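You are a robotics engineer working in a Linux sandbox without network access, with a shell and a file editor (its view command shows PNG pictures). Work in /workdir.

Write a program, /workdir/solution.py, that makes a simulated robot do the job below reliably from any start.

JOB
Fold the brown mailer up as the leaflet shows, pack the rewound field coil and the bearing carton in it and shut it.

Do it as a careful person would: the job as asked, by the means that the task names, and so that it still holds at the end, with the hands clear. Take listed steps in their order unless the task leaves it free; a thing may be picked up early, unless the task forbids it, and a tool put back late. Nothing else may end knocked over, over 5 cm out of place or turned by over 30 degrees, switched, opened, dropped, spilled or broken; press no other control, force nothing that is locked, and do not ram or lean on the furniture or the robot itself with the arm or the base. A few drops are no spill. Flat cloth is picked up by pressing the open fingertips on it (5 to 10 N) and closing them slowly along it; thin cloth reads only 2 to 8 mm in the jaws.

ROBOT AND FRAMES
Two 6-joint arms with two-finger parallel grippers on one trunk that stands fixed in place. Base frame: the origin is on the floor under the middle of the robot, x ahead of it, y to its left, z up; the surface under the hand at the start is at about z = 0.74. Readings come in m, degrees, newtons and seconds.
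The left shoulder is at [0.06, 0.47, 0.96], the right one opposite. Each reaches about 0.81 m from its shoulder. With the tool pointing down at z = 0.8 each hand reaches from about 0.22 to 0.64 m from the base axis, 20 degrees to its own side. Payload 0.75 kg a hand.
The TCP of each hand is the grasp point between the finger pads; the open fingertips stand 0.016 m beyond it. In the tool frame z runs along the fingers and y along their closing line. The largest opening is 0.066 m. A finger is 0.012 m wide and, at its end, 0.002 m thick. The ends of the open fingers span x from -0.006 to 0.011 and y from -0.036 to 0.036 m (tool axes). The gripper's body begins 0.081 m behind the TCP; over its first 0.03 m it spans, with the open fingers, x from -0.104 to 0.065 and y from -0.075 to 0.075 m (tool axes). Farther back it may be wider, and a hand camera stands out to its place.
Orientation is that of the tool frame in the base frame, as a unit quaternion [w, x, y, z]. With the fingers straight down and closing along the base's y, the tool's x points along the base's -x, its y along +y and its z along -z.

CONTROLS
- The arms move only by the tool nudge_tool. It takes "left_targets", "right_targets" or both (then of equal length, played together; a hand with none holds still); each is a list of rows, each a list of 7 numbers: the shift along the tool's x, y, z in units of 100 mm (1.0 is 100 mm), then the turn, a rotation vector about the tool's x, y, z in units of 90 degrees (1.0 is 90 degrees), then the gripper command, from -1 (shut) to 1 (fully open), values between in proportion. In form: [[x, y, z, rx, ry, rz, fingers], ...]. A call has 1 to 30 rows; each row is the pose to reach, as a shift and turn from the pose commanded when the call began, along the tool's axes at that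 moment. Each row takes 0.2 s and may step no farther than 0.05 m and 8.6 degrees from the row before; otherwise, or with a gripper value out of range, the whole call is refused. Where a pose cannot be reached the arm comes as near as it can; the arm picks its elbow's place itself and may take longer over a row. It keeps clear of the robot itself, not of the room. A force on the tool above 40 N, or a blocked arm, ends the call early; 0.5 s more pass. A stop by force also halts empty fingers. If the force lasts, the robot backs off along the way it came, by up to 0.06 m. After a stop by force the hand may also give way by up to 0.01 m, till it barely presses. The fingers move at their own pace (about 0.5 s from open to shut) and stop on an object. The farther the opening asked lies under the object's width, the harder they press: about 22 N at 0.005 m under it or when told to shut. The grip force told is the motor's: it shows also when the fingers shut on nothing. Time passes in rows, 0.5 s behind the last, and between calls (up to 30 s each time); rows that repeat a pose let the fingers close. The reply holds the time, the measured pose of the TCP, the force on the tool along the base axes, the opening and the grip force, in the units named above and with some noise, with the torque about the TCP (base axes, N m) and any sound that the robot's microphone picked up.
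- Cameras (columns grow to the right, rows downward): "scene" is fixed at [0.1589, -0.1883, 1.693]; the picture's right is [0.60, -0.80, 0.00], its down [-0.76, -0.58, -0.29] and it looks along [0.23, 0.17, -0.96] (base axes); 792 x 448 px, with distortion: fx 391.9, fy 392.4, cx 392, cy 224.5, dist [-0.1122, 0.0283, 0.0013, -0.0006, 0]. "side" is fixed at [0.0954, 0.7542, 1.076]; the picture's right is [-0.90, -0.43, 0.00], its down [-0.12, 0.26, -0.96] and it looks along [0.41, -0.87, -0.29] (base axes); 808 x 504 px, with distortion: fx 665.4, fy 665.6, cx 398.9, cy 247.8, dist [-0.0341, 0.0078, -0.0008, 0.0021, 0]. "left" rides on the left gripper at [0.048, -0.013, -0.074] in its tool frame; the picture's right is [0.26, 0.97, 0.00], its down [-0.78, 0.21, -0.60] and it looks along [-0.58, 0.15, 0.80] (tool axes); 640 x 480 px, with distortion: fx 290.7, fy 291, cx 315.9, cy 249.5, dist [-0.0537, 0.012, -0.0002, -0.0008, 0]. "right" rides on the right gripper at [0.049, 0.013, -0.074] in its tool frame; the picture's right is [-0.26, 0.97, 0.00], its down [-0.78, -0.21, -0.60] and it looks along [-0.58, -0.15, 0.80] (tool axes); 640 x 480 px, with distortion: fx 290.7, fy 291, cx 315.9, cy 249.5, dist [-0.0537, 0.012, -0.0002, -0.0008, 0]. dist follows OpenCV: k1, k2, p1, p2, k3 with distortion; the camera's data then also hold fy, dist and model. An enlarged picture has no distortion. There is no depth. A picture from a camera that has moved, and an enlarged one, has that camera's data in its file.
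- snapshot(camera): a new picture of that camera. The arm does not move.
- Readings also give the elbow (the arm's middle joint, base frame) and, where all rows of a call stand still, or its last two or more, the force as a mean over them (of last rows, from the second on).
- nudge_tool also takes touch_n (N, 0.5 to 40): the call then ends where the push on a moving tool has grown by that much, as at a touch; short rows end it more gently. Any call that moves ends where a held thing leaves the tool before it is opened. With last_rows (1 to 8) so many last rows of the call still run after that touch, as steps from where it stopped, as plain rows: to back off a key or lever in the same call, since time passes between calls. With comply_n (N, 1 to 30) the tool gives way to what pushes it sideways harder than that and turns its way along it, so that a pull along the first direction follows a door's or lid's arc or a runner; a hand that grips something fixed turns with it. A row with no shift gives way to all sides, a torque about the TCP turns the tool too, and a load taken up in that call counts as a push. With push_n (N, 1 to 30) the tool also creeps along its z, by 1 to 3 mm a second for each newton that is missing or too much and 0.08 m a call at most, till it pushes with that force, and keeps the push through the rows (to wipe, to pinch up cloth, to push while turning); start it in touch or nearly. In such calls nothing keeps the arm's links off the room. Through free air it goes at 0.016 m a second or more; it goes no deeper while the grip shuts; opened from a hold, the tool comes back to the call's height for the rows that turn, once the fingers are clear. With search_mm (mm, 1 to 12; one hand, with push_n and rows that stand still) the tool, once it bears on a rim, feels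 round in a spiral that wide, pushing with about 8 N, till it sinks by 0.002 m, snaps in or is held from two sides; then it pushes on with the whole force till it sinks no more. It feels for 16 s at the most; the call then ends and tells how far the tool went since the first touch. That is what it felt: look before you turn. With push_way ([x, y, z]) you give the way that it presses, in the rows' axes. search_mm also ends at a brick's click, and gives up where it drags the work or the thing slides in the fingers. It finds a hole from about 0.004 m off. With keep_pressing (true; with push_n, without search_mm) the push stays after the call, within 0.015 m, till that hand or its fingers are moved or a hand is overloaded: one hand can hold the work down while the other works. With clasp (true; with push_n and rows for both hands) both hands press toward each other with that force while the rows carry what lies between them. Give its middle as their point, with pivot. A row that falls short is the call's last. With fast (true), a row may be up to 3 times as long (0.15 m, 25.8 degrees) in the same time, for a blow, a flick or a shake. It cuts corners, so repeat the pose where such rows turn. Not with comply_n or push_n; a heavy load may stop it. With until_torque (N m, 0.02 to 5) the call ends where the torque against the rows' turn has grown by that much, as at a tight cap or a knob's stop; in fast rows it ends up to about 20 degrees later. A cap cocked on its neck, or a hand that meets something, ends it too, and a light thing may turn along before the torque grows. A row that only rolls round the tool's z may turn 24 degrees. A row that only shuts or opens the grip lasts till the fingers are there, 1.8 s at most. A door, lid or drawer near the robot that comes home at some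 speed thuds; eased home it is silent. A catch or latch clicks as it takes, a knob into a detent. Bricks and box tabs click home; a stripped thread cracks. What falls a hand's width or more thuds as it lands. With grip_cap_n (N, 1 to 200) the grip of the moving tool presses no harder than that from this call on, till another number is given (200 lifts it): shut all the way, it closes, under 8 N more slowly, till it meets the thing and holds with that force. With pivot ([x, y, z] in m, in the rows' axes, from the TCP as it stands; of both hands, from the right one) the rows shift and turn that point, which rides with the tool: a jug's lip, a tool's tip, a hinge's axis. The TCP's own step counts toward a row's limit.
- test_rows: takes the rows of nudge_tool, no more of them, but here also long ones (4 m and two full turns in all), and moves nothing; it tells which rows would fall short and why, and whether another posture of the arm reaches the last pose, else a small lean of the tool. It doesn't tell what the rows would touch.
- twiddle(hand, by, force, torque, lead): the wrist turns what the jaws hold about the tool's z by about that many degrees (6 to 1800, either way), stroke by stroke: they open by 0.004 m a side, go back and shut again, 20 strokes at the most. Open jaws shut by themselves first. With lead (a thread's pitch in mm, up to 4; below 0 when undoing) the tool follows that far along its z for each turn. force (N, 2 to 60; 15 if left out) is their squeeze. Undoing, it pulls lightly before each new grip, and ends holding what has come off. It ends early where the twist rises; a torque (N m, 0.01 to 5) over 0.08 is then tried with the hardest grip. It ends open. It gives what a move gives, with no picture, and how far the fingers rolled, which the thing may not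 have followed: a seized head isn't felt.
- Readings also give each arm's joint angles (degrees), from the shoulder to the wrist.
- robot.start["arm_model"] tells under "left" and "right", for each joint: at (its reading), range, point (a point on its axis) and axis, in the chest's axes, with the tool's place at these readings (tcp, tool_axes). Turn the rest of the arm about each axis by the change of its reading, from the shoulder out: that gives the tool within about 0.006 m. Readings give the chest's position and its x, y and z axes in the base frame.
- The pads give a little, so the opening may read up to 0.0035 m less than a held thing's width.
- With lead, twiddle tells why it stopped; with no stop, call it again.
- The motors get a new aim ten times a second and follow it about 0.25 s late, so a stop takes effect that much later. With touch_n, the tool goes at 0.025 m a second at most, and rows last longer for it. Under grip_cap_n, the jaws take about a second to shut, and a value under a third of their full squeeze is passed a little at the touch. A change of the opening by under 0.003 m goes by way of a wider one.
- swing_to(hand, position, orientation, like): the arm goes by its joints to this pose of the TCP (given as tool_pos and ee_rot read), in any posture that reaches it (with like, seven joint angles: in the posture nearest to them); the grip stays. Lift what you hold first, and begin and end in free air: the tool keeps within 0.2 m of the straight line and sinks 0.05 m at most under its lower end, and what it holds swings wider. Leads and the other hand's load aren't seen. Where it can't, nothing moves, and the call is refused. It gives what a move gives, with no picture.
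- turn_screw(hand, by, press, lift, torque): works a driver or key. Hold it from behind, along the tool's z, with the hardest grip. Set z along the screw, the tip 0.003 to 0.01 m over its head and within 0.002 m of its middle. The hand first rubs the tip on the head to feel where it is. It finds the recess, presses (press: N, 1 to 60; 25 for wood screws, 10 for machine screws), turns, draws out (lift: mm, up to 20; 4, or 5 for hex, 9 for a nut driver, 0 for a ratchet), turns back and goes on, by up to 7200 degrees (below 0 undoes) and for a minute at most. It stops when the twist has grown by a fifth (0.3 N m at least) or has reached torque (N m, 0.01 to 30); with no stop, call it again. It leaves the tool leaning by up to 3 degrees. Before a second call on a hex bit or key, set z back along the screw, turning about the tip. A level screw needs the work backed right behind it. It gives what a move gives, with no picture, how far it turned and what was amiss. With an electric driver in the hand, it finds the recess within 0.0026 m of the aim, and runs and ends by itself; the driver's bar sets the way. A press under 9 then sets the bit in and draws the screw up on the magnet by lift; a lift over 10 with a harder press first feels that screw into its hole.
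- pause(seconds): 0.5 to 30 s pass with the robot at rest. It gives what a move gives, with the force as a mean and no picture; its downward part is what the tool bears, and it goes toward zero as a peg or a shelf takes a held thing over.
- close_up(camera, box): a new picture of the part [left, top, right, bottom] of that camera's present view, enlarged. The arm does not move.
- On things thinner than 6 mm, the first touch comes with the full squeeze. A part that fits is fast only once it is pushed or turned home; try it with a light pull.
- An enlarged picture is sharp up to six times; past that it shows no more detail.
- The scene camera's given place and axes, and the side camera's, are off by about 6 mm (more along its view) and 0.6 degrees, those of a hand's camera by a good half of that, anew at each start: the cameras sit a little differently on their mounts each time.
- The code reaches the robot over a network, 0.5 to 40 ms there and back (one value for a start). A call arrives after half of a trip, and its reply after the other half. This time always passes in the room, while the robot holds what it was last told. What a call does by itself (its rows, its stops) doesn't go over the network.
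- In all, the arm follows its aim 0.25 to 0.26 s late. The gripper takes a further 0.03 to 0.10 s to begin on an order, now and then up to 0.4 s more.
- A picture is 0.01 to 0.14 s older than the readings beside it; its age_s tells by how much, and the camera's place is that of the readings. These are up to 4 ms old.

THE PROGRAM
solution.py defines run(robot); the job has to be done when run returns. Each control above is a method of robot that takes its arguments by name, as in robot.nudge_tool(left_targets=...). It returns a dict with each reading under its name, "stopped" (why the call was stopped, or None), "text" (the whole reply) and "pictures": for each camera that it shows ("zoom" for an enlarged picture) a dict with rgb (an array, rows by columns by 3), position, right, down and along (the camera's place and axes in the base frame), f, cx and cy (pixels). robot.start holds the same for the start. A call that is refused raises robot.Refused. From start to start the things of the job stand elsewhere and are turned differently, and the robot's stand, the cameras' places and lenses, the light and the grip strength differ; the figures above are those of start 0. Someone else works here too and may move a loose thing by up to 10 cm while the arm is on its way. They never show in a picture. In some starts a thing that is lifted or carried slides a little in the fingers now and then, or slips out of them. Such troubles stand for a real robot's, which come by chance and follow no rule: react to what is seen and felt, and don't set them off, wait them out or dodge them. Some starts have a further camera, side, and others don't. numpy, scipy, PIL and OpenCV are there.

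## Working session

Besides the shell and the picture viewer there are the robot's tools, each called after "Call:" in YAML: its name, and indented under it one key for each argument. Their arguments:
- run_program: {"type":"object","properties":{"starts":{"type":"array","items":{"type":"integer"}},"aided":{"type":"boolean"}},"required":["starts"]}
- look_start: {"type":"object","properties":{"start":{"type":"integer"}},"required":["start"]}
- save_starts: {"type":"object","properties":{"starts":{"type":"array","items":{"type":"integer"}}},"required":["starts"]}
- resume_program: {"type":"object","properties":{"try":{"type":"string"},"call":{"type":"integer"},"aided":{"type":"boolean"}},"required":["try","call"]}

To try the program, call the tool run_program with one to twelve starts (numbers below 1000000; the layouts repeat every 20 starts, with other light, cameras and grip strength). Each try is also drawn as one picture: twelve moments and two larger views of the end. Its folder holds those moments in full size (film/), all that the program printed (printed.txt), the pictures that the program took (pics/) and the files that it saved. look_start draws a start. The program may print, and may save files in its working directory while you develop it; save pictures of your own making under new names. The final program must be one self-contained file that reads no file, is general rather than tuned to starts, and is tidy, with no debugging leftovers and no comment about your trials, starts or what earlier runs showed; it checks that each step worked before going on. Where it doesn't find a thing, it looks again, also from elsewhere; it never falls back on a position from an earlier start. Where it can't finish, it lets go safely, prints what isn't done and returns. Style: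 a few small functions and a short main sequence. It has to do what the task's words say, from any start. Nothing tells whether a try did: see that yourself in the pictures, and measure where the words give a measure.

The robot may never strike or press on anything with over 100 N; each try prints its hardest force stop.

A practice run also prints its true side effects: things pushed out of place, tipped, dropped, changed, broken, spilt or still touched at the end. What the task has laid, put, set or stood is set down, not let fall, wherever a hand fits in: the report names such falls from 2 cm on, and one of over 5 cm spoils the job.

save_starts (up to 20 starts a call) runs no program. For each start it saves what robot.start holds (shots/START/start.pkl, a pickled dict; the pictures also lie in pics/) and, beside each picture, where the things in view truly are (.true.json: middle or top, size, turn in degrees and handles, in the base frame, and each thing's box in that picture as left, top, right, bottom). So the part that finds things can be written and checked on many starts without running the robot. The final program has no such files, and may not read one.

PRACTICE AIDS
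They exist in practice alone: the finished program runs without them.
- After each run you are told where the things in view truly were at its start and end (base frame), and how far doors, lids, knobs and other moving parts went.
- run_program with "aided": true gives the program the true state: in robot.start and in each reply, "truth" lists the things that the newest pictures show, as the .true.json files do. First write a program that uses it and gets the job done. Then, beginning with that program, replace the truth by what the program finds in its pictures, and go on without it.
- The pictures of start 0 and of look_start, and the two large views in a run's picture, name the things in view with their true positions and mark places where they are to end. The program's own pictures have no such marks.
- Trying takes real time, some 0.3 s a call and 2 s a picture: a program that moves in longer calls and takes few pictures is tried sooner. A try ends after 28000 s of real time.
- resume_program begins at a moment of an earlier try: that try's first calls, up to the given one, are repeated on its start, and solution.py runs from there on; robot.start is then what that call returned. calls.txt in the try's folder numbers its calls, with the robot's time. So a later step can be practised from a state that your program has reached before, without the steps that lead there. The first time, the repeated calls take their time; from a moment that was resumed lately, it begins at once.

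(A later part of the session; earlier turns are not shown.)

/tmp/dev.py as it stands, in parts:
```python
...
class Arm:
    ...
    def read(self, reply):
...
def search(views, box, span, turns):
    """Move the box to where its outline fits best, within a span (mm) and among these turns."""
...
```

Call:
run_program:
  starts: [20,22,23,25,26,29,35,36]
  aided: true

```text
start 20: the program ran to its end; ended at 1037 s after 555 calls; force stops 0; side effects: none; picture: runs/052_start20/film.png
truly, at the start (base frame, m): brown mailer middle [0.349, 0.038, 0.741], turned -70.0 degrees; rewound field coil middle [0.471, -0.202, 0.748], turned -18.0 degrees; brown mailer inside top [0.353, 0.039, 0.743], turned -70.0 degrees; bearing carton middle [0.356, -0.248, 0.748], turned -115.0 degrees; brown mailer right inner wall middle [0.417, -0.144, 0.741], turned to 0.0 degrees (shut 90.0, open 0.0); brown mailer back wall middle [0.432, 0.068, 0.741], turned to -0.0 degrees (shut 90.0, open 0.0); brown mailer front wall middle [0.267, 0.007, 0.741], turned to 0.0 degrees (shut 90.0, open 0.0); brown mailer left outer wall middle [0.306, 0.155, 0.741], turned to -0.0 degrees (shut 90.0, open 0.0); brown mailer right wall top middle [0.405, -0.112, 0.741], turned to 0.0 degrees (shut 90.0, open 0.0); brown mailer left back ear middle [0.391, 0.176, 0.741], turned to 0.0 degrees (shut 90.0, open 0.0); brown mailer left front ear middle [0.228, 0.115, 0.741], turned to -0.0 degrees (shut 90.0, open 0.0); brown mailer left wall top middle [0.294, 0.188, 0.741], turned to 0.0 degrees (shut 90.0, open 0.0); brown mailer right outer wall middle [0.393, -0.08, 0.741], turned to -0.0 degrees (shut 90.0, open 0.0); brown mailer right back ear middle [0.47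, -0.04, 0.741], turned to 0.0 degrees (shut 90.0, open 0.0); brown mailer right front ear middle [0.308, -0.1, 0.741], turned to -0.0 degrees (shut 90.0, open 0.0); brown mailer lid middle [0.513, 0.098, 0.741], turned to -0.0 degrees (shut 90.0, open 0.0)
truly, at the end (base frame, m): brown mailer middle [0.346, 0.036, 0.741], turned -86.0 degrees; rewound field coil middle [0.352, 0.07, 0.751], turned 5.0 degrees; brown mailer inside top [0.35, 0.036, 0.743], turned -86.0 degrees; bearing carton middle [0.352, 0.006, 0.751], turned 4.0 degrees; yellow pilot lamp middle [0.37, 0.351, 0.763], turned -90.0 degrees; red link plug middle [0.31, 0.349, 0.762], turned -90.0 degrees; brown mailer left wall top middle [0.34, 0.126, 0.805], turned to 81.1 degrees (shut 90.0, open 0.0); red pilot lamp middle [0.37, 0.395, 0.763], turned -90.0 degrees; blue link plug middle [0.31, 0.395, 0.762], turned -90.0 degrees; brown mailer left outer wall middle [0.339, 0.129, 0.773], turned to 89.6 degrees (shut 90.0, open 0.0); brown mailer left back ear middle [0.37, 0.127, 0.771], turned to 89.5 degrees (shut 90.0, open 0.0); brown mailer left inner wall middle [0.34, 0.122, 0.775], turned to 98.1 degrees (shut 90.0, open 0.0); brown mailer left lid wing middle [0.341, 0.116, 0.779], turned to 93.3 degrees (shut 90.0, open 0.0); lamp block middle [0.34, 0.395, 0.747], turned -90.0 degrees; brown mailer left front ear middle [0.305, 0.123, 0.774], turned to 89.5 degrees (shut 90.0, open 0.0); brown mailer right wall top middle [0.352, -0.054, 0.805], turned to 82.7 degrees (shut 90.0, open 0.0)
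truly, parts that move: brown mailer right inner wall turns from 90 (shut) to 0 (open) degrees: 0 at the start, 0 to 108 on the way, 96.6 at the end; brown mailer back wall turns from 90 (shut) to 0 (open) degrees: -0 at the start, -0.2 to 135.2 on the way, 91 at the end; brown mailer front wall turns from 90 (shut) to 0 (open) degrees: 0 at the start, 0 to 146.4 on the way, 83.5 at the end; brown mailer left outer wall turns from 90 (shut) to 0 (open) degrees: -0 at the start, -0.1 to 91.2 on the way, 89.6 at the end; brown mailer right wall top turns from 90 (shut) to 0 (open) degrees: 0 at the start, 0 to 98.6 on the way, 82.7 at the end; brown mailer left back ear turns from 90 (shut) to 0 (open) degrees: 0 at the start, -29.4 to 148.9 on the way, 89.5 at the end; brown mailer left front ear turns from 90 (shut) to 0 (open) degrees: -0 at the start, -27.8 to 149.2 on the way, 89.5 at the end; brown mailer left wall top turns from 90 (shut) to 0 (open) degrees: 0 at the start, -0.5 to 99.6 on the way, 81.1 at the end
cal True [2. 1.] -0.04
SOUND 308 sideL click, click
SOUND 374 sideR click, click
last done: lid moves: warm front front front front front front back back back earsL earsL earsR sideL sideL sideR sideR coil carton crease wingL wingR lid

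start 22: the program ran to its end; ended at 1057 s after 566 calls; force stops 1, the hardest at 40 N; side effects: none; picture: runs/052_start22/film.png
truly, at the start (base frame, m): brown mailer middle [0.35, 0.012, 0.741], turned -71.0 degrees; rewound field coil middle [0.318, -0.228, 0.748], turned -27.0 degrees; brown mailer inside top [0.353, 0.013, 0.743], turned -71.0 degrees; bearing carton middle [0.516, -0.27, 0.748], turned 117.0 degrees; brown mailer left outer wall middle [0.309, 0.13, 0.741], turned to -0.0 degrees (shut 90.0, open 0.0); brown mailer back wall middle [0.433, 0.04, 0.741], turned to -0.0 degrees (shut 90.0, open 0.0); brown mailer left back ear middle [0.395, 0.149, 0.741], turned to 0.0 degrees (shut 90.0, open 0.0); brown mailer left wall top middle [0.298, 0.163, 0.741], turned to 0.0 degrees (shut 90.0, open 0.0); brown mailer front wall middle [0.266, -0.016, 0.741], turned to 0.0 degrees (shut 90.0, open 0.0); brown mailer left front ear middle [0.231, 0.093, 0.741], turned to -0.0 degrees (shut 90.0, open 0.0); brown mailer left inner wall middle [0.287, 0.196, 0.741], turned to 0.0 degrees (shut 90.0, open 0.0); brown mailer left lid wing middle [0.481, 0.168, 0.741], turned to 0.0 degrees (shut 90.0, open 0.0); brown mailer lid middle [0.515, 0.068, 0.741], turned to -0.0 degrees (shut 90.0, open 0.0); brown mailer right outer wall middle [0.39, -0.106, 0.741], turned to -0.0 degrees (shut 90.0, open 0.0); brown mailer right back ear middle [0.468, -0.069, 0.741], turned to 0.0 degrees (shut 90.0, open 0.0); brown mailer right front ear middle [0.304, -0.125, 0.741], turned to -0.0 degrees (shut 90.0, open 0.0)
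truly, at the end (base frame, m): brown mailer middle [0.35, 0.042, 0.741], turned -84.0 degrees; rewound field coil middle [0.353, 0.078, 0.751], turned -175.0 degrees; brown mailer inside top [0.354, 0.042, 0.743], turned -84.0 degrees; bearing carton middle [0.36, 0.013, 0.751], turned -174.0 degrees; yellow pilot lamp middle [0.37, 0.351, 0.763], turned -90.0 degrees; red link plug middle [0.31, 0.349, 0.762], turned -90.0 degrees; brown mailer left wall top middle [0.341, 0.132, 0.805], turned to 82.1 degrees (shut 90.0, open 0.0); red pilot lamp middle [0.37, 0.395, 0.763], turned -90.0 degrees; brown mailer left outer wall middle [0.341, 0.135, 0.773], turned to 89.6 degrees (shut 90.0, open 0.0); blue link plug middle [0.31, 0.395, 0.762], turned -90.0 degrees; brown mailer left back ear middle [0.372, 0.135, 0.771], turned to 89.5 degrees (shut 90.0, open 0.0); brown mailer left inner wall middle [0.341, 0.128, 0.774], turned to 97.2 degrees (shut 90.0, open 0.0); brown mailer left lid wing middle [0.343, 0.122, 0.779], turned to 92.6 degrees (shut 90.0, open 0.0); brown mailer left front ear middle [0.306, 0.128, 0.774], turned to 89.5 degrees (shut 90.0, open 0.0); lamp block middle [0.34, 0.395, 0.747], turned -90.0 degrees; brown mailer right wall top middle [0.359, -0.048, 0.805], turned to 84.7 degrees (shut 90.0, open 0.0)
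truly, parts that move: brown mailer left outer wall turns from 90 (shut) to 0 (open) degrees: -0 at the start, -0 to 91.1 on the way, 89.6 at the end; brown mailer back wall turns from 90 (shut) to 0 (open) degrees: -0 at the start, -0.6 to 135 on the way, 91.2 at the end; brown mailer left back ear turns from 90 (shut) to 0 (open) degrees: 0 at the start, -28.1 to 148.1 on the way, 89.5 at the end; brown mailer left wall top turns from 90 (shut) to 0 (open) degrees: 0 at the start, -0.3 to 98.7 on the way, 82.1 at the end; brown mailer front wall turns from 90 (shut) to 0 (open) degrees: 0 at the start, 0 to 144.1 on the way, 83.6 at the end; brown mailer left front ear turns from 90 (shut) to 0 (open) degrees: -0 at the start, -21.2 to 152 on the way, 89.5 at the end; brown mailer left inner wall turns from 90 (shut) to 0 (open) degrees: 0 at the start, -0.1 to 106 on the way, 97.2 at the end; brown mailer left lid wing turns from 90 (shut) to 0 (open) degrees: 0 at the start, 0 to 172 on the way, 92.6 at the end
cal True [ 4.5 -2.4] -0.67
STOP 80 front row 2 (left hand): th t 40 N (th []
SOUND 316 sideL click, click
SOUND 383 sideR click, click
last done: lid moves: warm front front front front front front back back back earsL earsL earsR sideL sideL sideR sideR coil carton crease wingL wingR lid

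start 23: the program ran to its end; ended at 1013 s after 547 calls; force stops 1, the hardest at 40 N; side effects: none; picture: runs/052_start23/film.png
truly, at the start (base frame, m): brown mailer middle [0.322, 0.032, 0.741], turned -98.0 degrees; rewound field coil middle [0.31, -0.239, 0.748], turned 51.0 degrees; brown mailer inside top [0.326, 0.032, 0.743], turned -98.0 degrees; bearing carton middle [0.452, -0.216, 0.748], turned -142.0 degrees; brown mailer back wall middle [0.41, 0.02, 0.741], turned to -0.0 degrees (shut 90.0, open 0.0); brown mailer left outer wall middle [0.339, 0.156, 0.741], turned to -0.0 degrees (shut 90.0, open 0.0); brown mailer left back ear middle [0.423, 0.135, 0.741], turned to 0.0 degrees (shut 90.0, open 0.0); brown mailer front wall middle [0.235, 0.044, 0.741], turned to 0.0 degrees (shut 90.0, open 0.0); brown mailer left wall top middle [0.344, 0.191, 0.741], turned to 0.0 degrees (shut 90.0, open 0.0); brown mailer left front ear middle [0.252, 0.158, 0.741], turned to -0.0 degrees (shut 90.0, open 0.0); brown mailer left inner wall middle [0.348, 0.225, 0.741], turned to 0.0 degrees (shut 90.0, open 0.0); brown mailer lid middle [0.495, 0.009, 0.741], turned to -0.0 degrees (shut 90.0, open 0.0); brown mailer right outer wall middle [0.305, -0.092, 0.741], turned to -0.0 degrees (shut 90.0, open 0.0); brown mailer right back ear middle [0.393, -0.093, 0.741], turned to 0.0 degrees (shut 90.0, open 0.0); brown mailer left lid wing middle [0.51, 0.113, 0.741], turned to 0.0 degrees (shut 90.0, open 0.0); brown mailer right lid wing middle [0.481, -0.096, 0.741], turned to 0.0 degrees (shut 90.0, open 0.0)
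truly, at the end (base frame, m): brown mailer middle [0.356, 0.036, 0.741], turned -90.0 degrees; rewound field coil middle [0.363, 0.072, 0.751], turned -177.0 degrees; brown mailer inside top [0.36, 0.036, 0.743], turned -90.0 degrees; bearing carton middle [0.365, 0.009, 0.751], turned -1.0 degrees; brown mailer left wall top middle [0.356, 0.126, 0.805], turned to 86.8 degrees (shut 90.0, open 0.0); brown mailer left outer wall middle [0.356, 0.13, 0.773], turned to 89.6 degrees (shut 90.0, open 0.0); yellow pilot lamp middle [0.32, 0.401, 0.763], turned -90.0 degrees; brown mailer left front ear middle [0.321, 0.126, 0.774], turned to 89.5 degrees (shut 90.0, open 0.0); brown mailer left inner wall middle [0.356, 0.123, 0.774], turned to 92.5 degrees (shut 90.0, open 0.0); brown mailer left lid wing middle [0.357, 0.117, 0.779], turned to 92.3 degrees (shut 90.0, open 0.0); brown mailer left back ear middle [0.386, 0.126, 0.771], turned to 89.5 degrees (shut 90.0, open 0.0); brown mailer right wall top middle [0.356, -0.054, 0.805], turned to 87.5 degrees (shut 90.0, open 0.0); red link plug middle [0.26, 0.399, 0.762], turned -90.0 degrees; brown mailer right outer wall middle [0.356, -0.057, 0.773], turned to 89.6 degrees (shut 90.0, open 0.0); brown mailer right front ear middle [0.321, -0.054, 0.774], turned to 89.5 degrees (shut 90.0, open 0.0); brown mailer right inner wall middle [0.356, -0.05, 0.774], turned to 91.9 degrees (shut 90.0, open 0.0)
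truly, parts that move: brown mailer back wall turns from 90 (shut) to 0 (open) degrees: -0 at the start, -0.7 to 148.4 on the way, 91.1 at the end; brown mailer left outer wall turns from 90 (shut) to 0 (open) degrees: -0 at the start, -0 to 90.4 on the way, 89.6 at the end; brown mailer left back ear turns from 90 (shut) to 0 (open) degrees: 0 at the start, -29.5 to 147.2 on the way, 89.5 at the end; brown mailer front wall turns from 90 (shut) to 0 (open) degrees: 0 at the start, 0 to 144.8 on the way, 83.8 at the end; brown mailer left wall top turns from 90 (shut) to 0 (open) degrees: 0 at the start, -0.7 to 98.5 on the way, 86.8 at the end; brown mailer left front ear turns from 90 (shut) to 0 (open) degrees: -0 at the start, -23.1 to 149.3 on the way, 89.5 at the end; brown mailer left inner wall turns from 90 (shut) to 0 (open) degrees: 0 at the start, 0 to 110.3 on the way, 92.5 at the end; brown mailer lid turns from 90 (shut) to 0 (open) degrees: -0 at the start, -4 to 91.3 on the way, 91.3 at the end
cal True [-0.4  0.5] -0.12
STOP 68 front row 2 (left hand): th t 40 N (th []
SOUND 300 sideL click, click
SOUND 366 sideR click, click
last done: lid moves: warm front front front front front back back back earsL earsL earsR sideL sideL sideR sideR coil carton crease wingL wingR lid

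start 25: the program ran to its end; ended at 1085 s after 589 calls; force stops 1, the hardest at 40 N; side effects: none; picture: runs/052_start25/film.png
truly, at the start (base frame, m): brown mailer middle [0.261, 0.075, 0.741], turned -74.0 degrees; rewound field coil middle [0.477, -0.209, 0.748], turned -117.0 degrees; brown mailer inside top [0.265, 0.076, 0.743], turned -74.0 degrees; bearing carton middle [0.218, -0.255, 0.748], turned 61.0 degrees; brown mailer right inner wall middle [0.313, -0.112, 0.741], turned to 0.0 degrees (shut 90.0, open 0.0); brown mailer right wall top middle [0.304, -0.079, 0.741], turned to 0.0 degrees (shut 90.0, open 0.0); brown mailer back wall middle [0.346, 0.099, 0.741], turned to -0.0 degrees (shut 90.0, open 0.0); brown mailer right outer wall middle [0.295, -0.045, 0.741], turned to -0.0 degrees (shut 90.0, open 0.0); brown mailer left outer wall middle [0.227, 0.195, 0.741], turned to -0.0 degrees (shut 90.0, open 0.0); brown mailer left back ear middle [0.313, 0.209, 0.741], turned to 0.0 degrees (shut 90.0, open 0.0); brown mailer front wall middle [0.176, 0.051, 0.741], turned to 0.0 degrees (shut 90.0, open 0.0); brown mailer right back ear middle [0.375, -0.012, 0.741], turned to 0.0 degrees (shut 90.0, open 0.0); brown mailer left wall top middle [0.218, 0.229, 0.741], turned to 0.0 degrees (shut 90.0, open 0.0); brown mailer left front ear middle [0.146, 0.162, 0.741], turned to -0.0 degrees (shut 90.0, open 0.0); brown mailer lid middle [0.429, 0.122, 0.741], turned to -0.0 degrees (shut 90.0, open 0.0); brown mailer right front ear middle [0.208, -0.059, 0.741], turned to -0.0 degrees (shut 90.0, open 0.0)
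truly, at the end (base frame, m): brown mailer middle [0.354, 0.042, 0.741], turned -87.0 degrees; rewound field coil middle [0.365, 0.079, 0.751], turned 2.0 degrees; brown mailer inside top [0.358, 0.042, 0.743], turned -87.0 degrees; bearing carton middle [0.366, 0.014, 0.751], turned -85.0 degrees; yellow pilot lamp middle [0.32, 0.351, 0.763], turned -90.0 degrees; brown mailer left wall top middle [0.349, 0.132, 0.805], turned to 80.9 degrees (shut 90.0, open 0.0); brown mailer left outer wall middle [0.349, 0.135, 0.773], turned to 89.6 degrees (shut 90.0, open 0.0); red link plug middle [0.26, 0.349, 0.762], turned -90.0 degrees; brown mailer left back ear middle [0.38, 0.134, 0.771], turned to 89.5 degrees (shut 90.0, open 0.0); brown mailer left inner wall middle [0.349, 0.128, 0.775], turned to 98.4 degrees (shut 90.0, open 0.0); red pilot lamp middle [0.32, 0.395, 0.763], turned -90.0 degrees; brown mailer left lid wing middle [0.35, 0.123, 0.779], turned to 93.2 degrees (shut 90.0, open 0.0); brown mailer left front ear middle [0.314, 0.13, 0.774], turned to 89.5 degrees (shut 90.0, open 0.0); brown mailer right wall top middle [0.36, -0.048, 0.805], turned to 81.5 degrees (shut 90.0, open 0.0); lamp block middle [0.29, 0.395, 0.747], turned -90.0 degrees; blue link plug middle [0.26, 0.395, 0.762], turned -90.0 degrees
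truly, parts that move: brown mailer right inner wall turns from 90 (shut) to 0 (open) degrees: 0 at the start, -0.1 to 108.3 on the way, 97.8 at the end; brown mailer right wall top turns from 90 (shut) to 0 (open) degrees: 0 at the start, 0 to 98.6 on the way, 81.5 at the end; brown mailer back wall turns from 90 (shut) to 0 (open) degrees: -0 at the start, -0.6 to 142.3 on the way, 91 at the end; brown mailer right outer wall turns from 90 (shut) to 0 (open) degrees: -0 at the start, -0 to 90.4 on the way, 89.6 at the end; brown mailer left outer wall turns from 90 (shut) to 0 (open) degrees: -0 at the start, -0 to 90.9 on the way, 89.6 at the end; brown mailer left back ear turns from 90 (shut) to 0 (open) degrees: 0 at the start, -29 to 148.8 on the way, 89.5 at the end; brown mailer front wall turns from 90 (shut) to 0 (open) degrees: 0 at the start, 0 to 145.1 on the way, 83.3 at the end; brown mailer right back ear turns from 90 (shut) to 0 (open) degrees: 0 at the start, -29 to 150.9 on the way, 89.5 at the end
cal True [-6.9 -0.1] 0.88
STOP 99 front row 2 (left hand): th t 40 N (th []
SOUND 330 sideL click, click
SOUND 396 sideR click, click
last done: lid moves: warm front front front front front front front back back back earsL earsL earsR sideL sideL sideR sideR coil coil carton crease wingL wingR lid

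start 26: the program ran to its end; ended at 1348 s after 705 calls; force stops 1, the hardest at 40 N; side effects: none; picture: runs/052_start26/film.png
truly, at the start (base frame, m): brown mailer middle [0.332, 0.026, 0.741], turned -101.0 degrees; rewound field coil middle [0.389, -0.285, 0.748], turned -169.0 degrees; brown mailer inside top [0.336, 0.025, 0.743], turned -101.0 degrees; bearing carton middle [0.453, -0.202, 0.748], turned 5.0 degrees; brown mailer back wall middle [0.418, 0.009, 0.741], turned to -0.0 degrees (shut 90.0, open 0.0); brown mailer front wall middle [0.246, 0.043, 0.741], turned to 0.0 degrees (shut 90.0, open 0.0); brown mailer left outer wall middle [0.356, 0.149, 0.741], turned to -0.0 degrees (shut 90.0, open 0.0); brown mailer left back ear middle [0.439, 0.122, 0.741], turned to 0.0 degrees (shut 90.0, open 0.0); brown mailer left front ear middle [0.269, 0.156, 0.741], turned to -0.0 degrees (shut 90.0, open 0.0); brown mailer left wall top middle [0.363, 0.183, 0.741], turned to 0.0 degrees (shut 90.0, open 0.0); brown mailer right outer wall middle [0.308, -0.097, 0.741], turned to -0.0 degrees (shut 90.0, open 0.0); brown mailer right back ear middle [0.394, -0.104, 0.741], turned to 0.0 degrees (shut 90.0, open 0.0); brown mailer lid middle [0.503, -0.008, 0.741], turned to -0.0 degrees (shut 90.0, open 0.0); brown mailer right front ear middle [0.224, -0.07, 0.741], turned to -0.0 degrees (shut 90.0, open 0.0); brown mailer left inner wall middle [0.369, 0.216, 0.741], turned to 0.0 degrees (shut 90.0, open 0.0); brown mailer right wall top middle [0.301, -0.131, 0.741], turned to 0.0 degrees (shut 90.0, open 0.0)
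truly, at the end (base frame, m): brown mailer middle [0.36, 0.052, 0.741], turned -80.0 degrees; rewound field coil middle [0.362, 0.09, 0.751], turned 10.0 degrees; brown mailer inside top [0.364, 0.053, 0.743], turned -80.0 degrees; bearing carton middle [0.377, 0.028, 0.751], turned 10.0 degrees; brown mailer left lid wing middle [0.377, 0.138, 0.86], turned to 93.0 degrees (shut 90.0, open 0.0); yellow pilot lamp middle [0.32, 0.351, 0.763], turned -90.0 degrees; brown mailer left wall top middle [0.344, 0.141, 0.805], turned to 90.2 degrees (shut 90.0, open 0.0); red link plug middle [0.26, 0.349, 0.762], turned -90.0 degrees; brown mailer left outer wall middle [0.343, 0.144, 0.773], turned to 89.6 degrees (shut 90.0, open 0.0); red pilot lamp middle [0.32, 0.395, 0.763], turned -90.0 degrees; brown mailer left back ear middle [0.374, 0.147, 0.771], turned to 89.5 degrees (shut 90.0, open 0.0); brown mailer left inner wall middle [0.345, 0.137, 0.774], turned to 89.2 degrees (shut 90.0, open 0.0); brown mailer left front ear middle [0.31, 0.135, 0.774], turned to 89.5 degrees (shut 90.0, open 0.0); blue link plug middle [0.26, 0.395, 0.762], turned -90.0 degrees; lamp block middle [0.29, 0.395, 0.747], turned -90.0 degrees; brown mailer right lid wing middle [0.429, -0.042, 0.86], turned to 11.4 degrees (shut 90.0, open 0.0)
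truly, parts that move: brown mailer back wall turns from 90 (shut) to 0 (open) degrees: -0 at the start, -0.8 to 142.3 on the way, 91.2 at the end; brown mailer front wall turns from 90 (shut) to 0 (open) degrees: 0 at the start, 0 to 145.1 on the way, 84.1 at the end; brown mailer left outer wall turns from 90 (shut) to 0 (open) degrees: -0 at the start, -0 to 90.6 on the way, 89.6 at the end; brown mailer left back ear turns from 90 (shut) to 0 (open) degrees: 0 at the start, -29.4 to 146.8 on the way, 89.5 at the end; brown mailer left front ear turns from 90 (shut) to 0 (open) degrees: -0 at the start, -24.1 to 148.4 on the way, 89.5 at the end; brown mailer left wall top turns from 90 (shut) to 0 (open) degrees: 0 at the start, -0.5 to 99.2 on the way, 90.2 at the end; brown mailer right outer wall turns from 90 (shut) to 0 (open) degrees: -0 at the start, -0 to 90.4 on the way, 89.6 at the end; brown mailer right back ear turns from 90 (shut) to 0 (open) degrees: 0 at the start, -29.4 to 149.5 on the way, 89.5 at the end
cal True [ 5.9 -2.4] 0.11
STOP 68 front row 2 (left hand): th t 40 N (th []
SOUND 302 sideL click, click
SOUND 368 sideR click, click
FAIL could not fold the right wing
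last done: wingL moves: warm front front front front front back back back earsL earsL earsR sideL sideL sideR sideR coil coil carton crease wingL wingR wingR wingR wingR wingR wingR wingR wingR wingR

start 29: the program ran to its end; ended at 1055 s after 569 calls; force stops 1, the hardest at 40 N; side effects: none; picture: runs/052_start29/film.png
truly, at the start (base frame, m): brown mailer middle [0.359, 0.019, 0.741], turned -63.0 degrees; rewound field coil middle [0.416, -0.328, 0.748], turned -153.0 degrees; brown mailer inside top [0.363, 0.021, 0.743], turned -63.0 degrees; bearing carton middle [0.573, -0.227, 0.748], turned -112.0 degrees; brown mailer left outer wall middle [0.302, 0.13, 0.741], turned to -0.0 degrees (shut 90.0, open 0.0); brown mailer back wall middle [0.438, 0.059, 0.741], turned to -0.0 degrees (shut 90.0, open 0.0); brown mailer left back ear middle [0.384, 0.161, 0.741], turned to 0.0 degrees (shut 90.0, open 0.0); brown mailer front wall middle [0.281, -0.021, 0.741], turned to 0.0 degrees (shut 90.0, open 0.0); brown mailer left wall top middle [0.286, 0.161, 0.741], turned to 0.0 degrees (shut 90.0, open 0.0); brown mailer left front ear middle [0.23, 0.082, 0.741], turned to -0.0 degrees (shut 90.0, open 0.0); brown mailer left inner wall middle [0.271, 0.192, 0.741], turned to 0.0 degrees (shut 90.0, open 0.0); brown mailer lid middle [0.515, 0.099, 0.741], turned to -0.0 degrees (shut 90.0, open 0.0); brown mailer left lid wing middle [0.467, 0.193, 0.741], turned to 0.0 degrees (shut 90.0, open 0.0); brown mailer right outer wall middle [0.417, -0.092, 0.741], turned to -0.0 degrees (shut 90.0, open 0.0); brown mailer right back ear middle [0.489, -0.044, 0.741], turned to 0.0 degrees (shut 90.0, open 0.0); brown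 mailer right front ear middle [0.335, -0.123, 0.741], turned to -0.0 degrees (shut 90.0, open 0.0)
truly, at the end (base frame, m): brown mailer middle [0.363, 0.045, 0.741], turned -85.0 degrees; rewound field coil middle [0.369, 0.081, 0.751], turned 4.0 degrees; brown mailer inside top [0.367, 0.046, 0.743], turned -85.0 degrees; bearing carton middle [0.375, 0.019, 0.751], turned -86.0 degrees; red link plug middle [0.36, 0.3, 0.762], turned -90.0 degrees; yellow pilot lamp middle [0.42, 0.301, 0.763], turned -90.0 degrees; blue link plug middle [0.36, 0.346, 0.762], turned -90.0 degrees; brown mailer left wall top middle [0.355, 0.135, 0.805], turned to 82.3 degrees (shut 90.0, open 0.0); red pilot lamp middle [0.42, 0.345, 0.763], turned -90.0 degrees; lamp block middle [0.39, 0.345, 0.747], turned -90.0 degrees; brown mailer left outer wall middle [0.355, 0.139, 0.773], turned to 89.6 degrees (shut 90.0, open 0.0); yellow link plug middle [0.36, 0.392, 0.762], turned -90.0 degrees; brown mailer left back ear middle [0.386, 0.138, 0.771], turned to 89.5 degrees (shut 90.0, open 0.0); brown mailer left inner wall middle [0.356, 0.131, 0.774], turned to 97.0 degrees (shut 90.0, open 0.0); brown mailer left lid wing middle [0.357, 0.126, 0.779], turned to 91.7 degrees (shut 90.0, open 0.0); green pilot lamp middle [0.42, 0.389, 0.763], turned -90.0 degrees
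truly, parts that move: brown mailer left outer wall turns from 90 (shut) to 0 (open) degrees: -0 at the start, -0 to 91.3 on the way, 89.6 at the end; brown mailer back wall turns from 90 (shut) to 0 (open) degrees: -0 at the start, -0.3 to 106.1 on the way, 91.2 at the end; brown mailer left back ear turns from 90 (shut) to 0 (open) degrees: 0 at the start, -28 to 148.7 on the way, 89.5 at the end; brown mailer front wall turns from 90 (shut) to 0 (open) degrees: 0 at the start, 0 to 145.3 on the way, 83.9 at the end; brown mailer left wall top turns from 90 (shut) to 0 (open) degrees: 0 at the start, -0.3 to 99.7 on the way, 82.3 at the end; brown mailer left front ear turns from 90 (shut) to 0 (open) degrees: -0 at the start, -24.5 to 150 on the way, 89.5 at the end; brown mailer left inner wall turns from 90 (shut) to 0 (open) degrees: 0 at the start, 0 to 109.7 on the way, 97 at the end; brown mailer lid turns from 90 (shut) to 0 (open) degrees: -0 at the start, -3.6 to 91.3 on the way, 91.3 at the end
cal True [-9.1 -0. ] 0.95
STOP 80 front row 2 (left hand): th t 40 N (th []
SOUND 312 sideL click, click
SOUND 377 sideR click, click
last done: lid moves: warm front front front front front front back back back earsL earsL earsR sideL sideL sideR sideR coil carton crease wingL wingR wingR lid

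start 35: the program ran to its end; ended at 1028 s after 547 calls; force stops 1, the hardest at 40 N; side effects: none; picture: runs/052_start35/film.png
truly, at the start (base frame, m): brown mailer middle [0.278, 0.011, 0.741], turned -90.0 degrees; rewound field coil middle [0.442, -0.24, 0.748], turned 140.0 degrees; brown mailer inside top [0.282, 0.011, 0.743], turned -90.0 degrees; bearing carton middle [0.226, -0.24, 0.748], turned 171.0 degrees; brown mailer back wall middle [0.366, 0.01, 0.741], turned to -0.0 degrees (shut 90.0, open 0.0); brown mailer left back ear middle [0.365, 0.125, 0.741], turned to 0.0 degrees (shut 90.0, open 0.0); brown mailer lid middle [0.452, 0.009, 0.741], turned to -0.0 degrees (shut 90.0, open 0.0); brown mailer left outer wall middle [0.279, 0.136, 0.741], turned to -0.0 degrees (shut 90.0, open 0.0); brown mailer left lid wing middle [0.453, 0.115, 0.741], turned to 0.0 degrees (shut 90.0, open 0.0); brown mailer left wall top middle [0.279, 0.171, 0.741], turned to 0.0 degrees (shut 90.0, open 0.0); brown mailer right back ear middle [0.364, -0.105, 0.741], turned to -0.0 degrees (shut 90.0, open 0.0); brown mailer front wall middle [0.19, 0.011, 0.741], turned to -0.0 degrees (shut 90.0, open 0.0); brown mailer left inner wall middle [0.279, 0.205, 0.741], turned to 0.0 degrees (shut 90.0, open 0.0); brown mailer left front ear middle [0.192, 0.126, 0.741], turned to -0.0 degrees (shut 90.0, open 0.0); brown mailer right lid wing middle [0.452, -0.096, 0.742], turned to 0.0 degrees (shut 90.0, open 0.0); brown mailer right outer wall middle [0.277, -0.114, 0.741], turned to -0.0 degrees (shut 90.0, open 0.0)
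truly, at the end (base frame, m): brown mailer middle [0.358, 0.046, 0.741], turned -89.0 degrees; rewound field coil middle [0.368, 0.082, 0.751], turned -1.0 degrees; brown mailer inside top [0.362, 0.046, 0.743], turned -89.0 degrees; bearing carton middle [0.365, 0.017, 0.751], turned 1.0 degrees; yellow pilot lamp middle [0.32, 0.351, 0.763], turned -90.0 degrees; brown mailer left wall top middle [0.357, 0.137, 0.805], turned to 82.7 degrees (shut 90.0, open 0.0); brown mailer left outer wall middle [0.357, 0.14, 0.773], turned to 89.6 degrees (shut 90.0, open 0.0); red link plug middle [0.26, 0.349, 0.762], turned -90.0 degrees; brown mailer left inner wall middle [0.357, 0.133, 0.774], turned to 96.6 degrees (shut 90.0, open 0.0); brown mailer left front ear middle [0.322, 0.136, 0.774], turned to 89.7 degrees (shut 90.0, open 0.0); brown mailer left lid wing middle [0.358, 0.128, 0.779], turned to 92.0 degrees (shut 90.0, open 0.0); red pilot lamp middle [0.32, 0.395, 0.763], turned -90.0 degrees; brown mailer left back ear middle [0.388, 0.137, 0.771], turned to 89.5 degrees (shut 90.0, open 0.0); blue link plug middle [0.26, 0.395, 0.762], turned -90.0 degrees; lamp block middle [0.29, 0.395, 0.747], turned -90.0 degrees; brown mailer right wall top middle [0.36, -0.044, 0.805], turned to 81.8 degrees (shut 90.0, open 0.0)
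truly, parts that move: brown mailer back wall turns from 90 (shut) to 0 (open) degrees: -0 at the start, -0.5 to 134.9 on the way, 91.2 at the end; brown mailer left back ear turns from 90 (shut) to 0 (open) degrees: 0 at the start, -31 to 151.6 on the way, 89.5 at the end; brown mailer lid turns from 90 (shut) to 0 (open) degrees: -0 at the start, -3.8 to 91.2 on the way, 91.2 at the end; brown mailer left outer wall turns from 90 (shut) to 0 (open) degrees: -0 at the start, -0.1 to 90.5 on the way, 89.6 at the end; brown mailer left lid wing turns from 90 (shut) to 0 (open) degrees: 0 at the start, 0 to 172 on the way, 92 at the end; brown mailer left wall top turns from 90 (shut) to 0 (open) degrees: 0 at the start, -0.4 to 98.6 on the way, 82.7 at the end; brown mailer right back ear turns from 90 (shut) to 0 (open) degrees: -0 at the start, -31 to 149.1 on the way, 89.5 at the end; brown mailer front wall turns from 90 (shut) to 0 (open) degrees: -0 at the start, -0 to 144.2 on the way, 83.3 at the end
cal True [-4.2 -0.5] 0.45
STOP 68 front row 2 (left hand): th t 40 N (th []
SOUND 300 sideL click, click
SOUND 366 sideR click, click
last done: lid moves: warm front front front front front back back back earsL earsL earsR sideL sideL sideR sideR coil carton crease wingL wingR lid

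start 36: the program ran to its end; ended at 1386 s after 719 calls; force stops 0; side effects: none; picture: runs/052_start36/film.png
truly, at the start (base frame, m): brown mailer middle [0.361, 0.065, 0.741], turned -76.0 degrees; rewound field coil middle [0.349, -0.248, 0.748], turned -16.0 degrees; brown mailer inside top [0.365, 0.066, 0.743], turned -76.0 degrees; bearing carton middle [0.624, -0.226, 0.748], turned 38.0 degrees; brown mailer front wall middle [0.276, 0.043, 0.741], turned to 0.0 degrees (shut 90.0, open 0.0); brown mailer left front ear middle [0.249, 0.155, 0.741], turned to -0.0 degrees (shut 90.0, open 0.0); brown mailer right front ear middle [0.306, -0.068, 0.741], turned to -0.0 degrees (shut 90.0, open 0.0); brown mailer left outer wall middle [0.33, 0.186, 0.741], turned to -0.0 degrees (shut 90.0, open 0.0); brown mailer right outer wall middle [0.393, -0.056, 0.741], turned to -0.0 degrees (shut 90.0, open 0.0); brown mailer back wall middle [0.447, 0.087, 0.741], turned to -0.0 degrees (shut 90.0, open 0.0); brown mailer left wall top middle [0.321, 0.22, 0.741], turned to 0.0 degrees (shut 90.0, open 0.0); brown mailer right wall top middle [0.401, -0.09, 0.741], turned to 0.0 degrees (shut 90.0, open 0.0); brown mailer left back ear middle [0.416, 0.198, 0.741], turned to 0.0 degrees (shut 90.0, open 0.0); brown mailer left inner wall middle [0.313, 0.253, 0.741], turned to 0.0 degrees (shut 90.0, open 0.0); brown mailer right back ear middle [0.474, -0.025, 0.741], turned to 0.0 degrees (shut 90.0, open 0.0); brown mailer right inner wall middle [0.41, -0.123, 0.741], turned to 0.0 degrees (shut 90.0, open 0.0)
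truly, at the end (base frame, m): brown mailer middle [0.377, 0.04, 0.741], turned -74.0 degrees; rewound field coil middle [0.379, 0.078, 0.751], turned -163.0 degrees; brown mailer inside top [0.381, 0.041, 0.743], turned -74.0 degrees; bearing carton middle [0.393, 0.015, 0.751], turned 15.0 degrees; brown mailer left lid wing middle [0.386, 0.127, 0.86], turned to 91.4 degrees (shut 90.0, open 0.0); yellow pilot lamp middle [0.37, 0.351, 0.763], turned -90.0 degrees; red link plug middle [0.31, 0.349, 0.762], turned -90.0 degrees; brown mailer left wall top middle [0.353, 0.127, 0.804], turned to 92.3 degrees (shut 90.0, open 0.0); red pilot lamp middle [0.37, 0.395, 0.763], turned -90.0 degrees; blue link plug middle [0.31, 0.395, 0.762], turned -90.0 degrees; brown mailer left outer wall middle [0.352, 0.13, 0.773], turned to 89.6 degrees (shut 90.0, open 0.0); brown mailer left back ear middle [0.383, 0.135, 0.771], turned to 89.5 degrees (shut 90.0, open 0.0); brown mailer left inner wall middle [0.354, 0.123, 0.773], turned to 87.0 degrees (shut 90.0, open 0.0); lamp block middle [0.34, 0.395, 0.747], turned -90.0 degrees; brown mailer left front ear middle [0.32, 0.118, 0.774], turned to 89.5 degrees (shut 90.0, open 0.0); brown mailer right wall top middle [0.401, -0.047, 0.805], turned to 84.1 degrees (shut 90.0, open 0.0)
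truly, parts that move: brown mailer front wall turns from 90 (shut) to 0 (open) degrees: 0 at the start, 0 to 144.8 on the way, 84.6 at the end; brown mailer left front ear turns from 90 (shut) to 0 (open) degrees: -0 at the start, -23.1 to 152.8 on the way, 89.5 at the end; brown mailer right front ear turns from 90 (shut) to 0 (open) degrees: -0 at the start, -23.1 to 147.7 on the way, 89.5 at the end; brown mailer left outer wall turns from 90 (shut) to 0 (open) degrees: -0 at the start, -0 to 91.1 on the way, 89.6 at the end; brown mailer right outer wall turns from 90 (shut) to 0 (open) degrees: -0 at the start, -0 to 90.4 on the way, 89.6 at the end; brown mailer back wall turns from 90 (shut) to 0 (open) degrees: -0 at the start, -0.1 to 134.7 on the way, 91.2 at the end; brown mailer left wall top turns from 90 (shut) to 0 (open) degrees: 0 at the start, -0.4 to 98.4 on the way, 92.3 at the end; brown mailer right wall top turns from 90 (shut) to 0 (open) degrees: 0 at the start, 0 to 98.4 on the way, 84.1 at the end
cal True [-1.   0.5] 0.15
SOUND 300 sideL click, click
SOUND 367 sideR click, click
FAIL could not fold the right wing
last done: wingL moves: warm front front front front front back back back earsL earsL earsR sideL sideL sideR sideR coil coil carton crease wingL wingR wingR wingR wingR wingR wingR wingR wingR wingR
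```

```bash
cd /workdir; grep -h "##" runs/052_*/lines.txt | sort | uniq -c; for s in 26 36 29; do echo S$s; awk '/== wingL/{f=1} f' runs/052_start$s/lines.txt | grep -v "^-- look\|^==" | head -26 | tail -21| cut -c1-150; done
```

```text
      6 ## raise_front: stopped in row 2 (left hand): the force on the tool passed its limit a
S26
506 t929 L1 tip(-58,17,50.8) e(1.8,-0.6,-0.1) op2.3 | at=(345,44,1,h2,t0)
507 t934 R24 tip(111,-208,145.2) e(-0.3,-0.5,-0.7) op65.9 | at=(344,44,0,h2,t0)
508 t936 R4 tip(104,-136,124.6) e(0.3,1.1,-1.4) op65.9 | 
509 t937 R3 tip(55,-130,124.6) e(-8.0,4.3,-3.2) op65.6 | rw=36 at=(344,44,1,h2,t1)
510 t938 R3 tip(35,-114,122.3) e(-8.4,5.6,-1.1) op65.7 | rw=66
511 t940 R6 tip(31,-83,123.7) e(-9.7,8.5,0.6) op65.9 | L=1 rw=30 at=(344,44,0,h2,t0)
512 t942 R6 tip(37,-58,126.6) e(-2.5,3.9,1.6) op63.2 | L=-2 rw=24
513 t944 R3 tip(39,-53,120.9) e(1.6,-2.4,-3.9) op41.8 | L=1 rw=10
514 t945 R3 tip(45,-46,121.4) e(0.9,-1.6,-3.8) op23.9 | 
515 t946 R2 tip(52,-45,122.2) e(2.5,-3.0,-3.5) op12.2 | 
516 t947 R2 tip(55,-46,122.6) e(4.5,-3.1,-2.8) op2.3 | L=2 T=54 rw=2 at=(345,44,1,h2,t0)
517 t962 | L=1 at=(344,45,1,h2,t1)
518 t965 R10 tip(38,-143,142.1) e(2.5,-1.8,-2.1) op66.0 | F=84 lw=93 rw=13 at=(344,45,0,h2,t0)
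519 t966 L1 tip(-59,18,50.5) e(0.7,0.2,-0.4) op2.6 | at=(344,45,1,h2,t0)
520 t967 L2 tip(-59,18,50.2) e(0.9,0.0,-0.7) op40.4 | at=(344,45,0,h2,t0)
521 t969 L7 tip(-85,149,108.8) e(0.1,-0.3,-2.0) op40.4 | L=-1
522 t976 L30 tip(-20,199,130.5) e(-0.0,-0.7,-1.3) op66.5 R30 tip(-7,-274,144.1) e(0.3,-1.0,-0.3) op66.0 | at=(366,43,0,h16,t0)
523 t978 L9 tip(12,231,144.4) e(1.3,-0.1,-0.0) op66.5 R9 tip(-8,-274,143.9) e(-0.4,-1.1,-0.5) op66.0 | rw=11
526 t980 L7 tip(-91,143,265.6) e(0.0,0.6,1.1) op66.5 R7 tip(-101,-133,263.9) e(0.1,-0.5,-0.6) op66.0 | 
529 t982 L7 tip(8,232,143.3) e(-2.4,0.8,-1.1) op66.5 R7 tip(-7,-273,144.9) e(0.2,0.1,0.5) op66.0 | 
530 t988 L28 tip(-92,149,110.7) e(-0.1,-0.9,-0.1) op50.0 | 
S36
512 t962 L2 tip(-60,19,51.6) e(-0.0,1.0,0.7) op2.3 | at=(355,41,1,h0,t0)
513 t962 L1 tip(-60,19,51.4) e(-0.1,1.1,0.6) op2.3 | 
514 t968 R23 tip(111,-206,144.3) e(-1.1,1.5,-1.7) op66.1 | at=(355,41,0,h0,t0)
515 t969 R4 tip(102,-135,126.8) e(-2.1,2.8,0.7) op66.1 | at=(355,42,0,h0,t0)
516 t970 R3 tip(53,-130,126.9) e(-11.0,5.1,-1.0) op65.8 | rw=36 at=(355,41,1,h0,t1)
517 t971 R3 tip(29,-114,120.8) e(-14.7,5.3,-2.6) op65.9 | F=85 rw=26 at=(355,41,1,h0,t0)
518 t973 R6 tip(30,-85,122.6) e(-10.7,6.7,-0.4) op65.9 | L=1 at=(355,41,0,h0,t0)
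519 t975 R6 tip(38,-57,127.1) e(-2.1,4.2,2.1) op63.4 | L=-2 rw=19 at=(355,42,0,h0,t0)
520 t976 R3 tip(38,-52,123.4) e(-0.0,-1.3,-1.4) op41.4 | L=0 rw=7
521 t978 R3 tip(44,-46,124.4) e(-0.4,-1.0,-0.8) op24.4 | L=1 rw=6
522 t980 R2 tip(53,-46,125.4) e(3.1,-3.6,-0.3) op12.1 | 
523 t980 R2 tip(54,-46,125.7) e(3.4,-3.2,0.2) op2.3 | rw=2 at=(355,42,1,h0,t0)
524 t996 | L=0 at=(355,42,1,h0,t1)
525 t999 R10 tip(38,-144,144.3) e(2.6,-3.0,0.1) op65.9 | rw=7 at=(355,43,0,h0,t0)
526 t999 L1 tip(-60,19,51.3) e(0.1,0.8,0.5) op2.3 | at=(356,42,0,h1,t0)
527 t1001 L2 tip(-59,18,51.1) e(0.5,-0.1,0.2) op39.6 | at=(357,41,0,h1,t0)
528 t1003 L7 tip(-88,147,109.4) e(1.0,-1.7,-1.4) op39.6 | 
529 t1010 L30 tip(-29,200,130.2) e(-0.2,-0.2,-1.6) op65.9 R30 tip(-5,-277,144.0) e(1.6,-2.8,-0.4) op65.9 | rw=6 at=(375,38,0,h13,t0)
530 t1012 L9 tip(-2,230,144.6) e(0.1,-1.2,0.2) op65.9 R9 tip(-6,-277,144.2) e(0.7,-2.8,-0.2) op65.9 | 
533 t1014 L7 tip(-101,140,264.6) e(0.3,0.8,0.1) op65.9 R7 tip(-102,-135,263.6) e(1.3,1.5,-0.9) op65.9 | L=-1
536 t1017 L8 tip(-1,229,144.0) e(0.3,-1.5,-0.4) op65.9 R8 tip(-7,-273,144.3) e(0.0,0.7,-0.1) op65.9 | 
S29
500 t916 L3 tip(-58,17,51.7) e(1.9,-1.0,-0.2) op2.6 | at=(363,44,0,h1,t0)
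501 t917 L1 tip(-58,18,51.7) e(1.6,-0.5,-0.2) op2.6 | at=(362,44,0,h1,t0)
502 t918 L2 tip(-60,17,51.2) e(-0.2,-0.6,-0.7) op39.7 | 
503 t920 L7 tip(-90,147,113.3) e(0.3,-0.9,1.4) op39.7 | 
504 t926 L26 tip(1,229,144.5) e(0.1,-1.0,0.1) op65.4 | 
507 t928 L8 tip(-96,138,266.0) e(0.7,0.1,1.5) op65.4 R8 tip(-97,-138,265.1) e(0.3,-0.9,0.6) op65.6 | 
510 t930 L8 tip(0,230,145.1) e(-0.6,-0.4,0.8) op65.4 R8 tip(1,-275,144.0) e(0.5,-0.1,-0.4) op65.6 | 
511 t936 L26 tip(-90,149,111.5) e(0.2,-0.7,0.6) op49.3 | 
512 t938 L7 tip(-61,18,51.1) e(-0.4,0.4,0.3) op49.3 | 
513 t939 L2 tip(-60,16,51.4) e(0.5,-2.0,0.5) op2.7 | at=(363,44,1,h1,t0)
514 t940 L2 tip(-60,16,51.5) e(0.4,-1.9,0.6) op2.7 | 
515 t941 L2 tip(-60,17,51.5) e(-0.4,-1.3,0.6) op2.7 | at=(363,45,0,h1,t0)
516 t942 L1 tip(-61,17,51.5) e(-1.0,-1.3,0.6) op2.7 | at=(363,45,1,h1,t0)
517 t947 R23 tip(110,-206,146.1) e(-2.0,1.6,0.1) op65.6 | 
518 t948 R4 tip(104,-136,127.3) e(-0.1,1.2,1.4) op65.6 | 
519 t949 R3 tip(53,-129,125.8) e(-10.2,6.0,-2.0) op65.2 | rw=36 at=(363,45,1,h1,t1)
520 t950 R3 tip(34,-114,123.3) e(-9.4,5.8,-0.2) op65.6 | rw=63 at=(362,45,2,h1,t2)
521 t952 R6 tip(36,-86,123.0) e(-5.4,5.8,-0.1) op65.6 | L=3 rw=82 at=(362,45,2,h1,t1)
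522 t954 R6 tip(40,-59,127.0) e(0.0,2.9,2.0) op63.2 | L=-4 rw=100 at=(362,46,1,h1,t0)
523 t956 R3 tip(40,-56,120.9) e(2.2,-4.5,-4.0) op42.6 | L=1 rw=119 at=(362,46,0,h1,t0)
524 t958 R3 tip(47,-48,121.3) e(2.1,-3.4,-3.9) op24.9 | L=-1 rw=146
```

```bash
cd /workdir && python3 - <<'E'
import re,glob
for d in sorted(glob.glob('runs/052_*'))+['runs/051_start12']:
    L=open(d+'/lines.txt').read().split('\n')
    for side,a,b in (('L','== crease','== wingL'),('R','== wingL','== wingR')):
        i=[k for k,l in enumerate(L) if l.startswith(a)][0]
        seg=L[i:]
        j=[k for k,l in enumerate(seg) if re.search(side+r'\d+ tip\(1\d\d,-?[12]\d\d,1',l) and k>3][0]
        out=''
        for l in seg[j+1:j+6]:
            m=re.search(r'e\((.*?),(.*?),(.*?)\)',l); w=re.search(side.lower()+r'w=(-?\d+)',l); s=1 if side=='L' else -1
            out+=f" ({float(m[1]):3.0f},{s*float(m[2]):3.0f},{float(m[3]):2.0f}){w[1] if w else '':>4}"
        print(d[-2:],side,out)
E
sed -n 1,200p runs/052_start36/lines.txt | grep -B3 -A3 "##" | head -0; grep -B6 -A4 "##" runs/052_start35/lines.txt | cut -c1-150; grep -A22 "== sideR" runs/052_start36/lines.txt | cut -c1-130 | tail -18
```

```text
20 L  ( -2, -1,-0)     ( -9, -6,-2)  35 ( -8, -3,-1)  58 ( -5, -5,-0)  82 (  0, -3, 1) 103
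20 R  ( -2, -1,-2)     (-10, -7,-2)  36 ( -8, -6,-1)  61 ( -5, -5, 0)  80 (  1, -2, 3) 101
22 L  (  1, -1, 1)     ( -8, -9,-1)  37 ( -8, -6, 0)  63 ( -4, -4, 1)  81 ( -1, -5, 2) 105
22 R  ( -1, -2,-2)     (-10, -6,-4)  39 (-10, -6,-2)  66 ( -5, -5,-1)  82 (  0, -3, 2) 101
23 L  ( -2, -1, 0)     (-10, -4,-3)  35 ( -9, -3,-1)  62 ( -6, -4, 1)  81 ( -2, -4, 3) 102
23 R  ( -0, -0,-1)     (-11, -6,-3)  36 (-10, -5,-0)  63 ( -6, -4, 0)  81 ( -1, -3, 1) 102
25 L  ( -2,  0,-0)   2 (-10, -6,-2)  37 ( -7, -4,-2)  62 ( -3, -4,-1)  82 (  1, -4, 2) 104
25 R  ( -2,  1,-0)     (-10, -6,-2)  36 ( -8, -6,-0)  64 ( -5, -4, 0)  81 ( -1, -3, 2) 101
26 L  ( -2, -1,-1)     (-11, -7,-3)  38 ( -9, -6,-2)  66 ( -4, -4,-1)  81 ( -0, -4, 1) 104
26 R  (  0, -1,-1)     ( -8, -4,-3)  36 ( -8, -6,-1)  66 (-10, -8, 1)  30 ( -2, -4, 2)  24
29 L  ( -1, -1,-1)     (-11, -6,-3)  38 ( -8, -4,-1)  63 ( -4, -4, 0)  82 (  1, -3, 2) 104
29 R  ( -0, -1, 1)     (-10, -6,-2)  36 ( -9, -6,-0)  63 ( -5, -6,-0)  82 (  0, -3, 2) 100
35 L  ( -2, -0,-3)     ( -9, -7,-2)  36 ( -9, -4,-2)  63 ( -4, -4, 1)  82 (  0, -4, 3) 106
35 R  ( -0, -2,-1)     ( -9, -7,-4)  38 (-10, -6,-1)  65 ( -6, -6, 0)  83 ( -2, -3, 2) 101
36 L  (  0, -1, 1)     ( -7, -4,-1)  35 ( -7, -3,-1)  64 ( -5, -3,-0)  82 ( -1, -3, 2) 103
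36 R  ( -2, -3, 1)     (-11, -5,-1)  36 (-15, -5,-3)  26 (-11, -7,-0)     ( -2, -4, 2)  19
12 L  (  1,  0,-1)     (-10, -5,-3)  35 ( -7, -4,-0)  61 ( -4, -4, 1)  82 (  1, -3, 3) 105
12 R  ( -1, -0,-0)     (-10, -7,-3)  38 ( -8, -7, 0)  64 ( -4, -4, 0)  81 (  0, -3, 1) 103
63 t120 L2 tip(-82,-0,2.4) e(-1.1,-0.1,0.6) op59.1 | 
64 t121 L2 tip(-82,-0,1.9) e(-4.1,-0.1,0.8) op59.1 | at=(364,59,0,h-40,t0)
65 t122 L1 tip(-82,-0,5.5) e(-3.8,-0.2,0.9) op58.9 | F=7
66 t123 L2 tip(-80,-0,11.6) e(-3.6,-0.3,0.9) op58.1 | F=20
67 t124 L2 tip(-77,-0,16.9) e(-3.2,-0.3,0.6) op57.5 | F=34
68 t125 L2 tip(-76,-1,19.5) e(-7.7,-0.6,-0.4) op58.8 | F=13 at=(367,56,0,h-41,t0) !stopped in row 2 (left hand): the force on the tool passed its limi
## raise_front: stopped in row 2 (left hand): the force on the tool passed its limit a
69 t127 L2 tip(-72,-2,15.9) e(2.6,-2.3,2.7) op0.1 | at=(366,57,1,h-41,t0)
70 t128 L2 tip(-73,-2,10.8) e(4.1,-1.9,3.3) op0.1 | 
71 t128 L1 tip(-73,-1,8.3) e(3.7,-1.2,3.7) op0.1 | 
72 t129 L2 tip(-73,-2,6.9) e(4.0,-1.6,5.7) op0.1 | F=9 at=(367,56,1,h-41,t0)
392 t759 L2 tip(-56,17,52.9) e(3.8,-0.6,1.0) op2.9 | at=(355,42,3,h0,t3)
393 t760 L1 tip(-56,17,52.9) e(3.5,-0.6,1.0) op2.9 | at=(354,42,3,h0,t3)
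394 t761 L2 tip(-56,17,52.9) e(3.4,-0.5,1.0) op40.5 | L=0 at=(353,42,0,h0,t0)
395 t763 L7 tip(-89,148,112.7) e(1.1,-0.3,0.8) op40.5 | 
396 t769 L26 tip(1,229,143.8) e(-0.0,-1.4,-0.6) op66.0 | 
399 t771 L7 tip(-100,136,264.2) e(-2.4,-1.4,-0.3) op66.0 R7 tip(-98,-138,264.3) e(-0.5,-0.7,-0.2) op65.9 | 
402 t774 L8 tip(-2,227,144.0) e(-2.8,-3.5,-0.4) op66.0 R8 tip(-0,-274,145.0) e(-1.0,0.9,0.6) op65.9 | 
-- look 402 coil (352,43,0) F=88 B=90 lfe=90 lbe=90 lw=1 lo=90 lt=93 li=86 rfe=90 rbe=90 rw=1 ro=90 rt=84 ri=95
403 t777 R16 tip(-4,-289,123.5) e(0.4,0.6,-1.5) op65.9 | 
405 t778 R2 tip(-3,-290,83.5) e(1.0,0.6,-1.5) op65.9 | 
406 t780 R3 tip(-3,-289,28.2) e(1.4,0.7,-0.7) op65.9 | 
407 t780 R2 tip(-5,-290,28.7) e(-0.8,0.5,-0.3) op65.9 | 
409 t782 R3 tip(-4,-290,4.6) e(0.3,-0.2,-0.4) op65.9 | 
410 t783 R2 tip(-4,-290,4.3) e(-0.1,-0.1,-0.7) op45.7 | 
411 t784 R2 tip(-4,-290,4.3) e(-0.1,-0.1,-0.7) op45.7 | 
412 t785 R4 tip(-5,-291,93.1) e(-1.3,-1.2,-1.9) op45.7 | 
413 t791 R28 tip(6,-192,102.3) e(-1.5,-1.8,-3.6) op45.7 | 
414 t793 R7 tip(6,31,94.1) e(-1.7,2.9,-1.9) op45.7 | 
```

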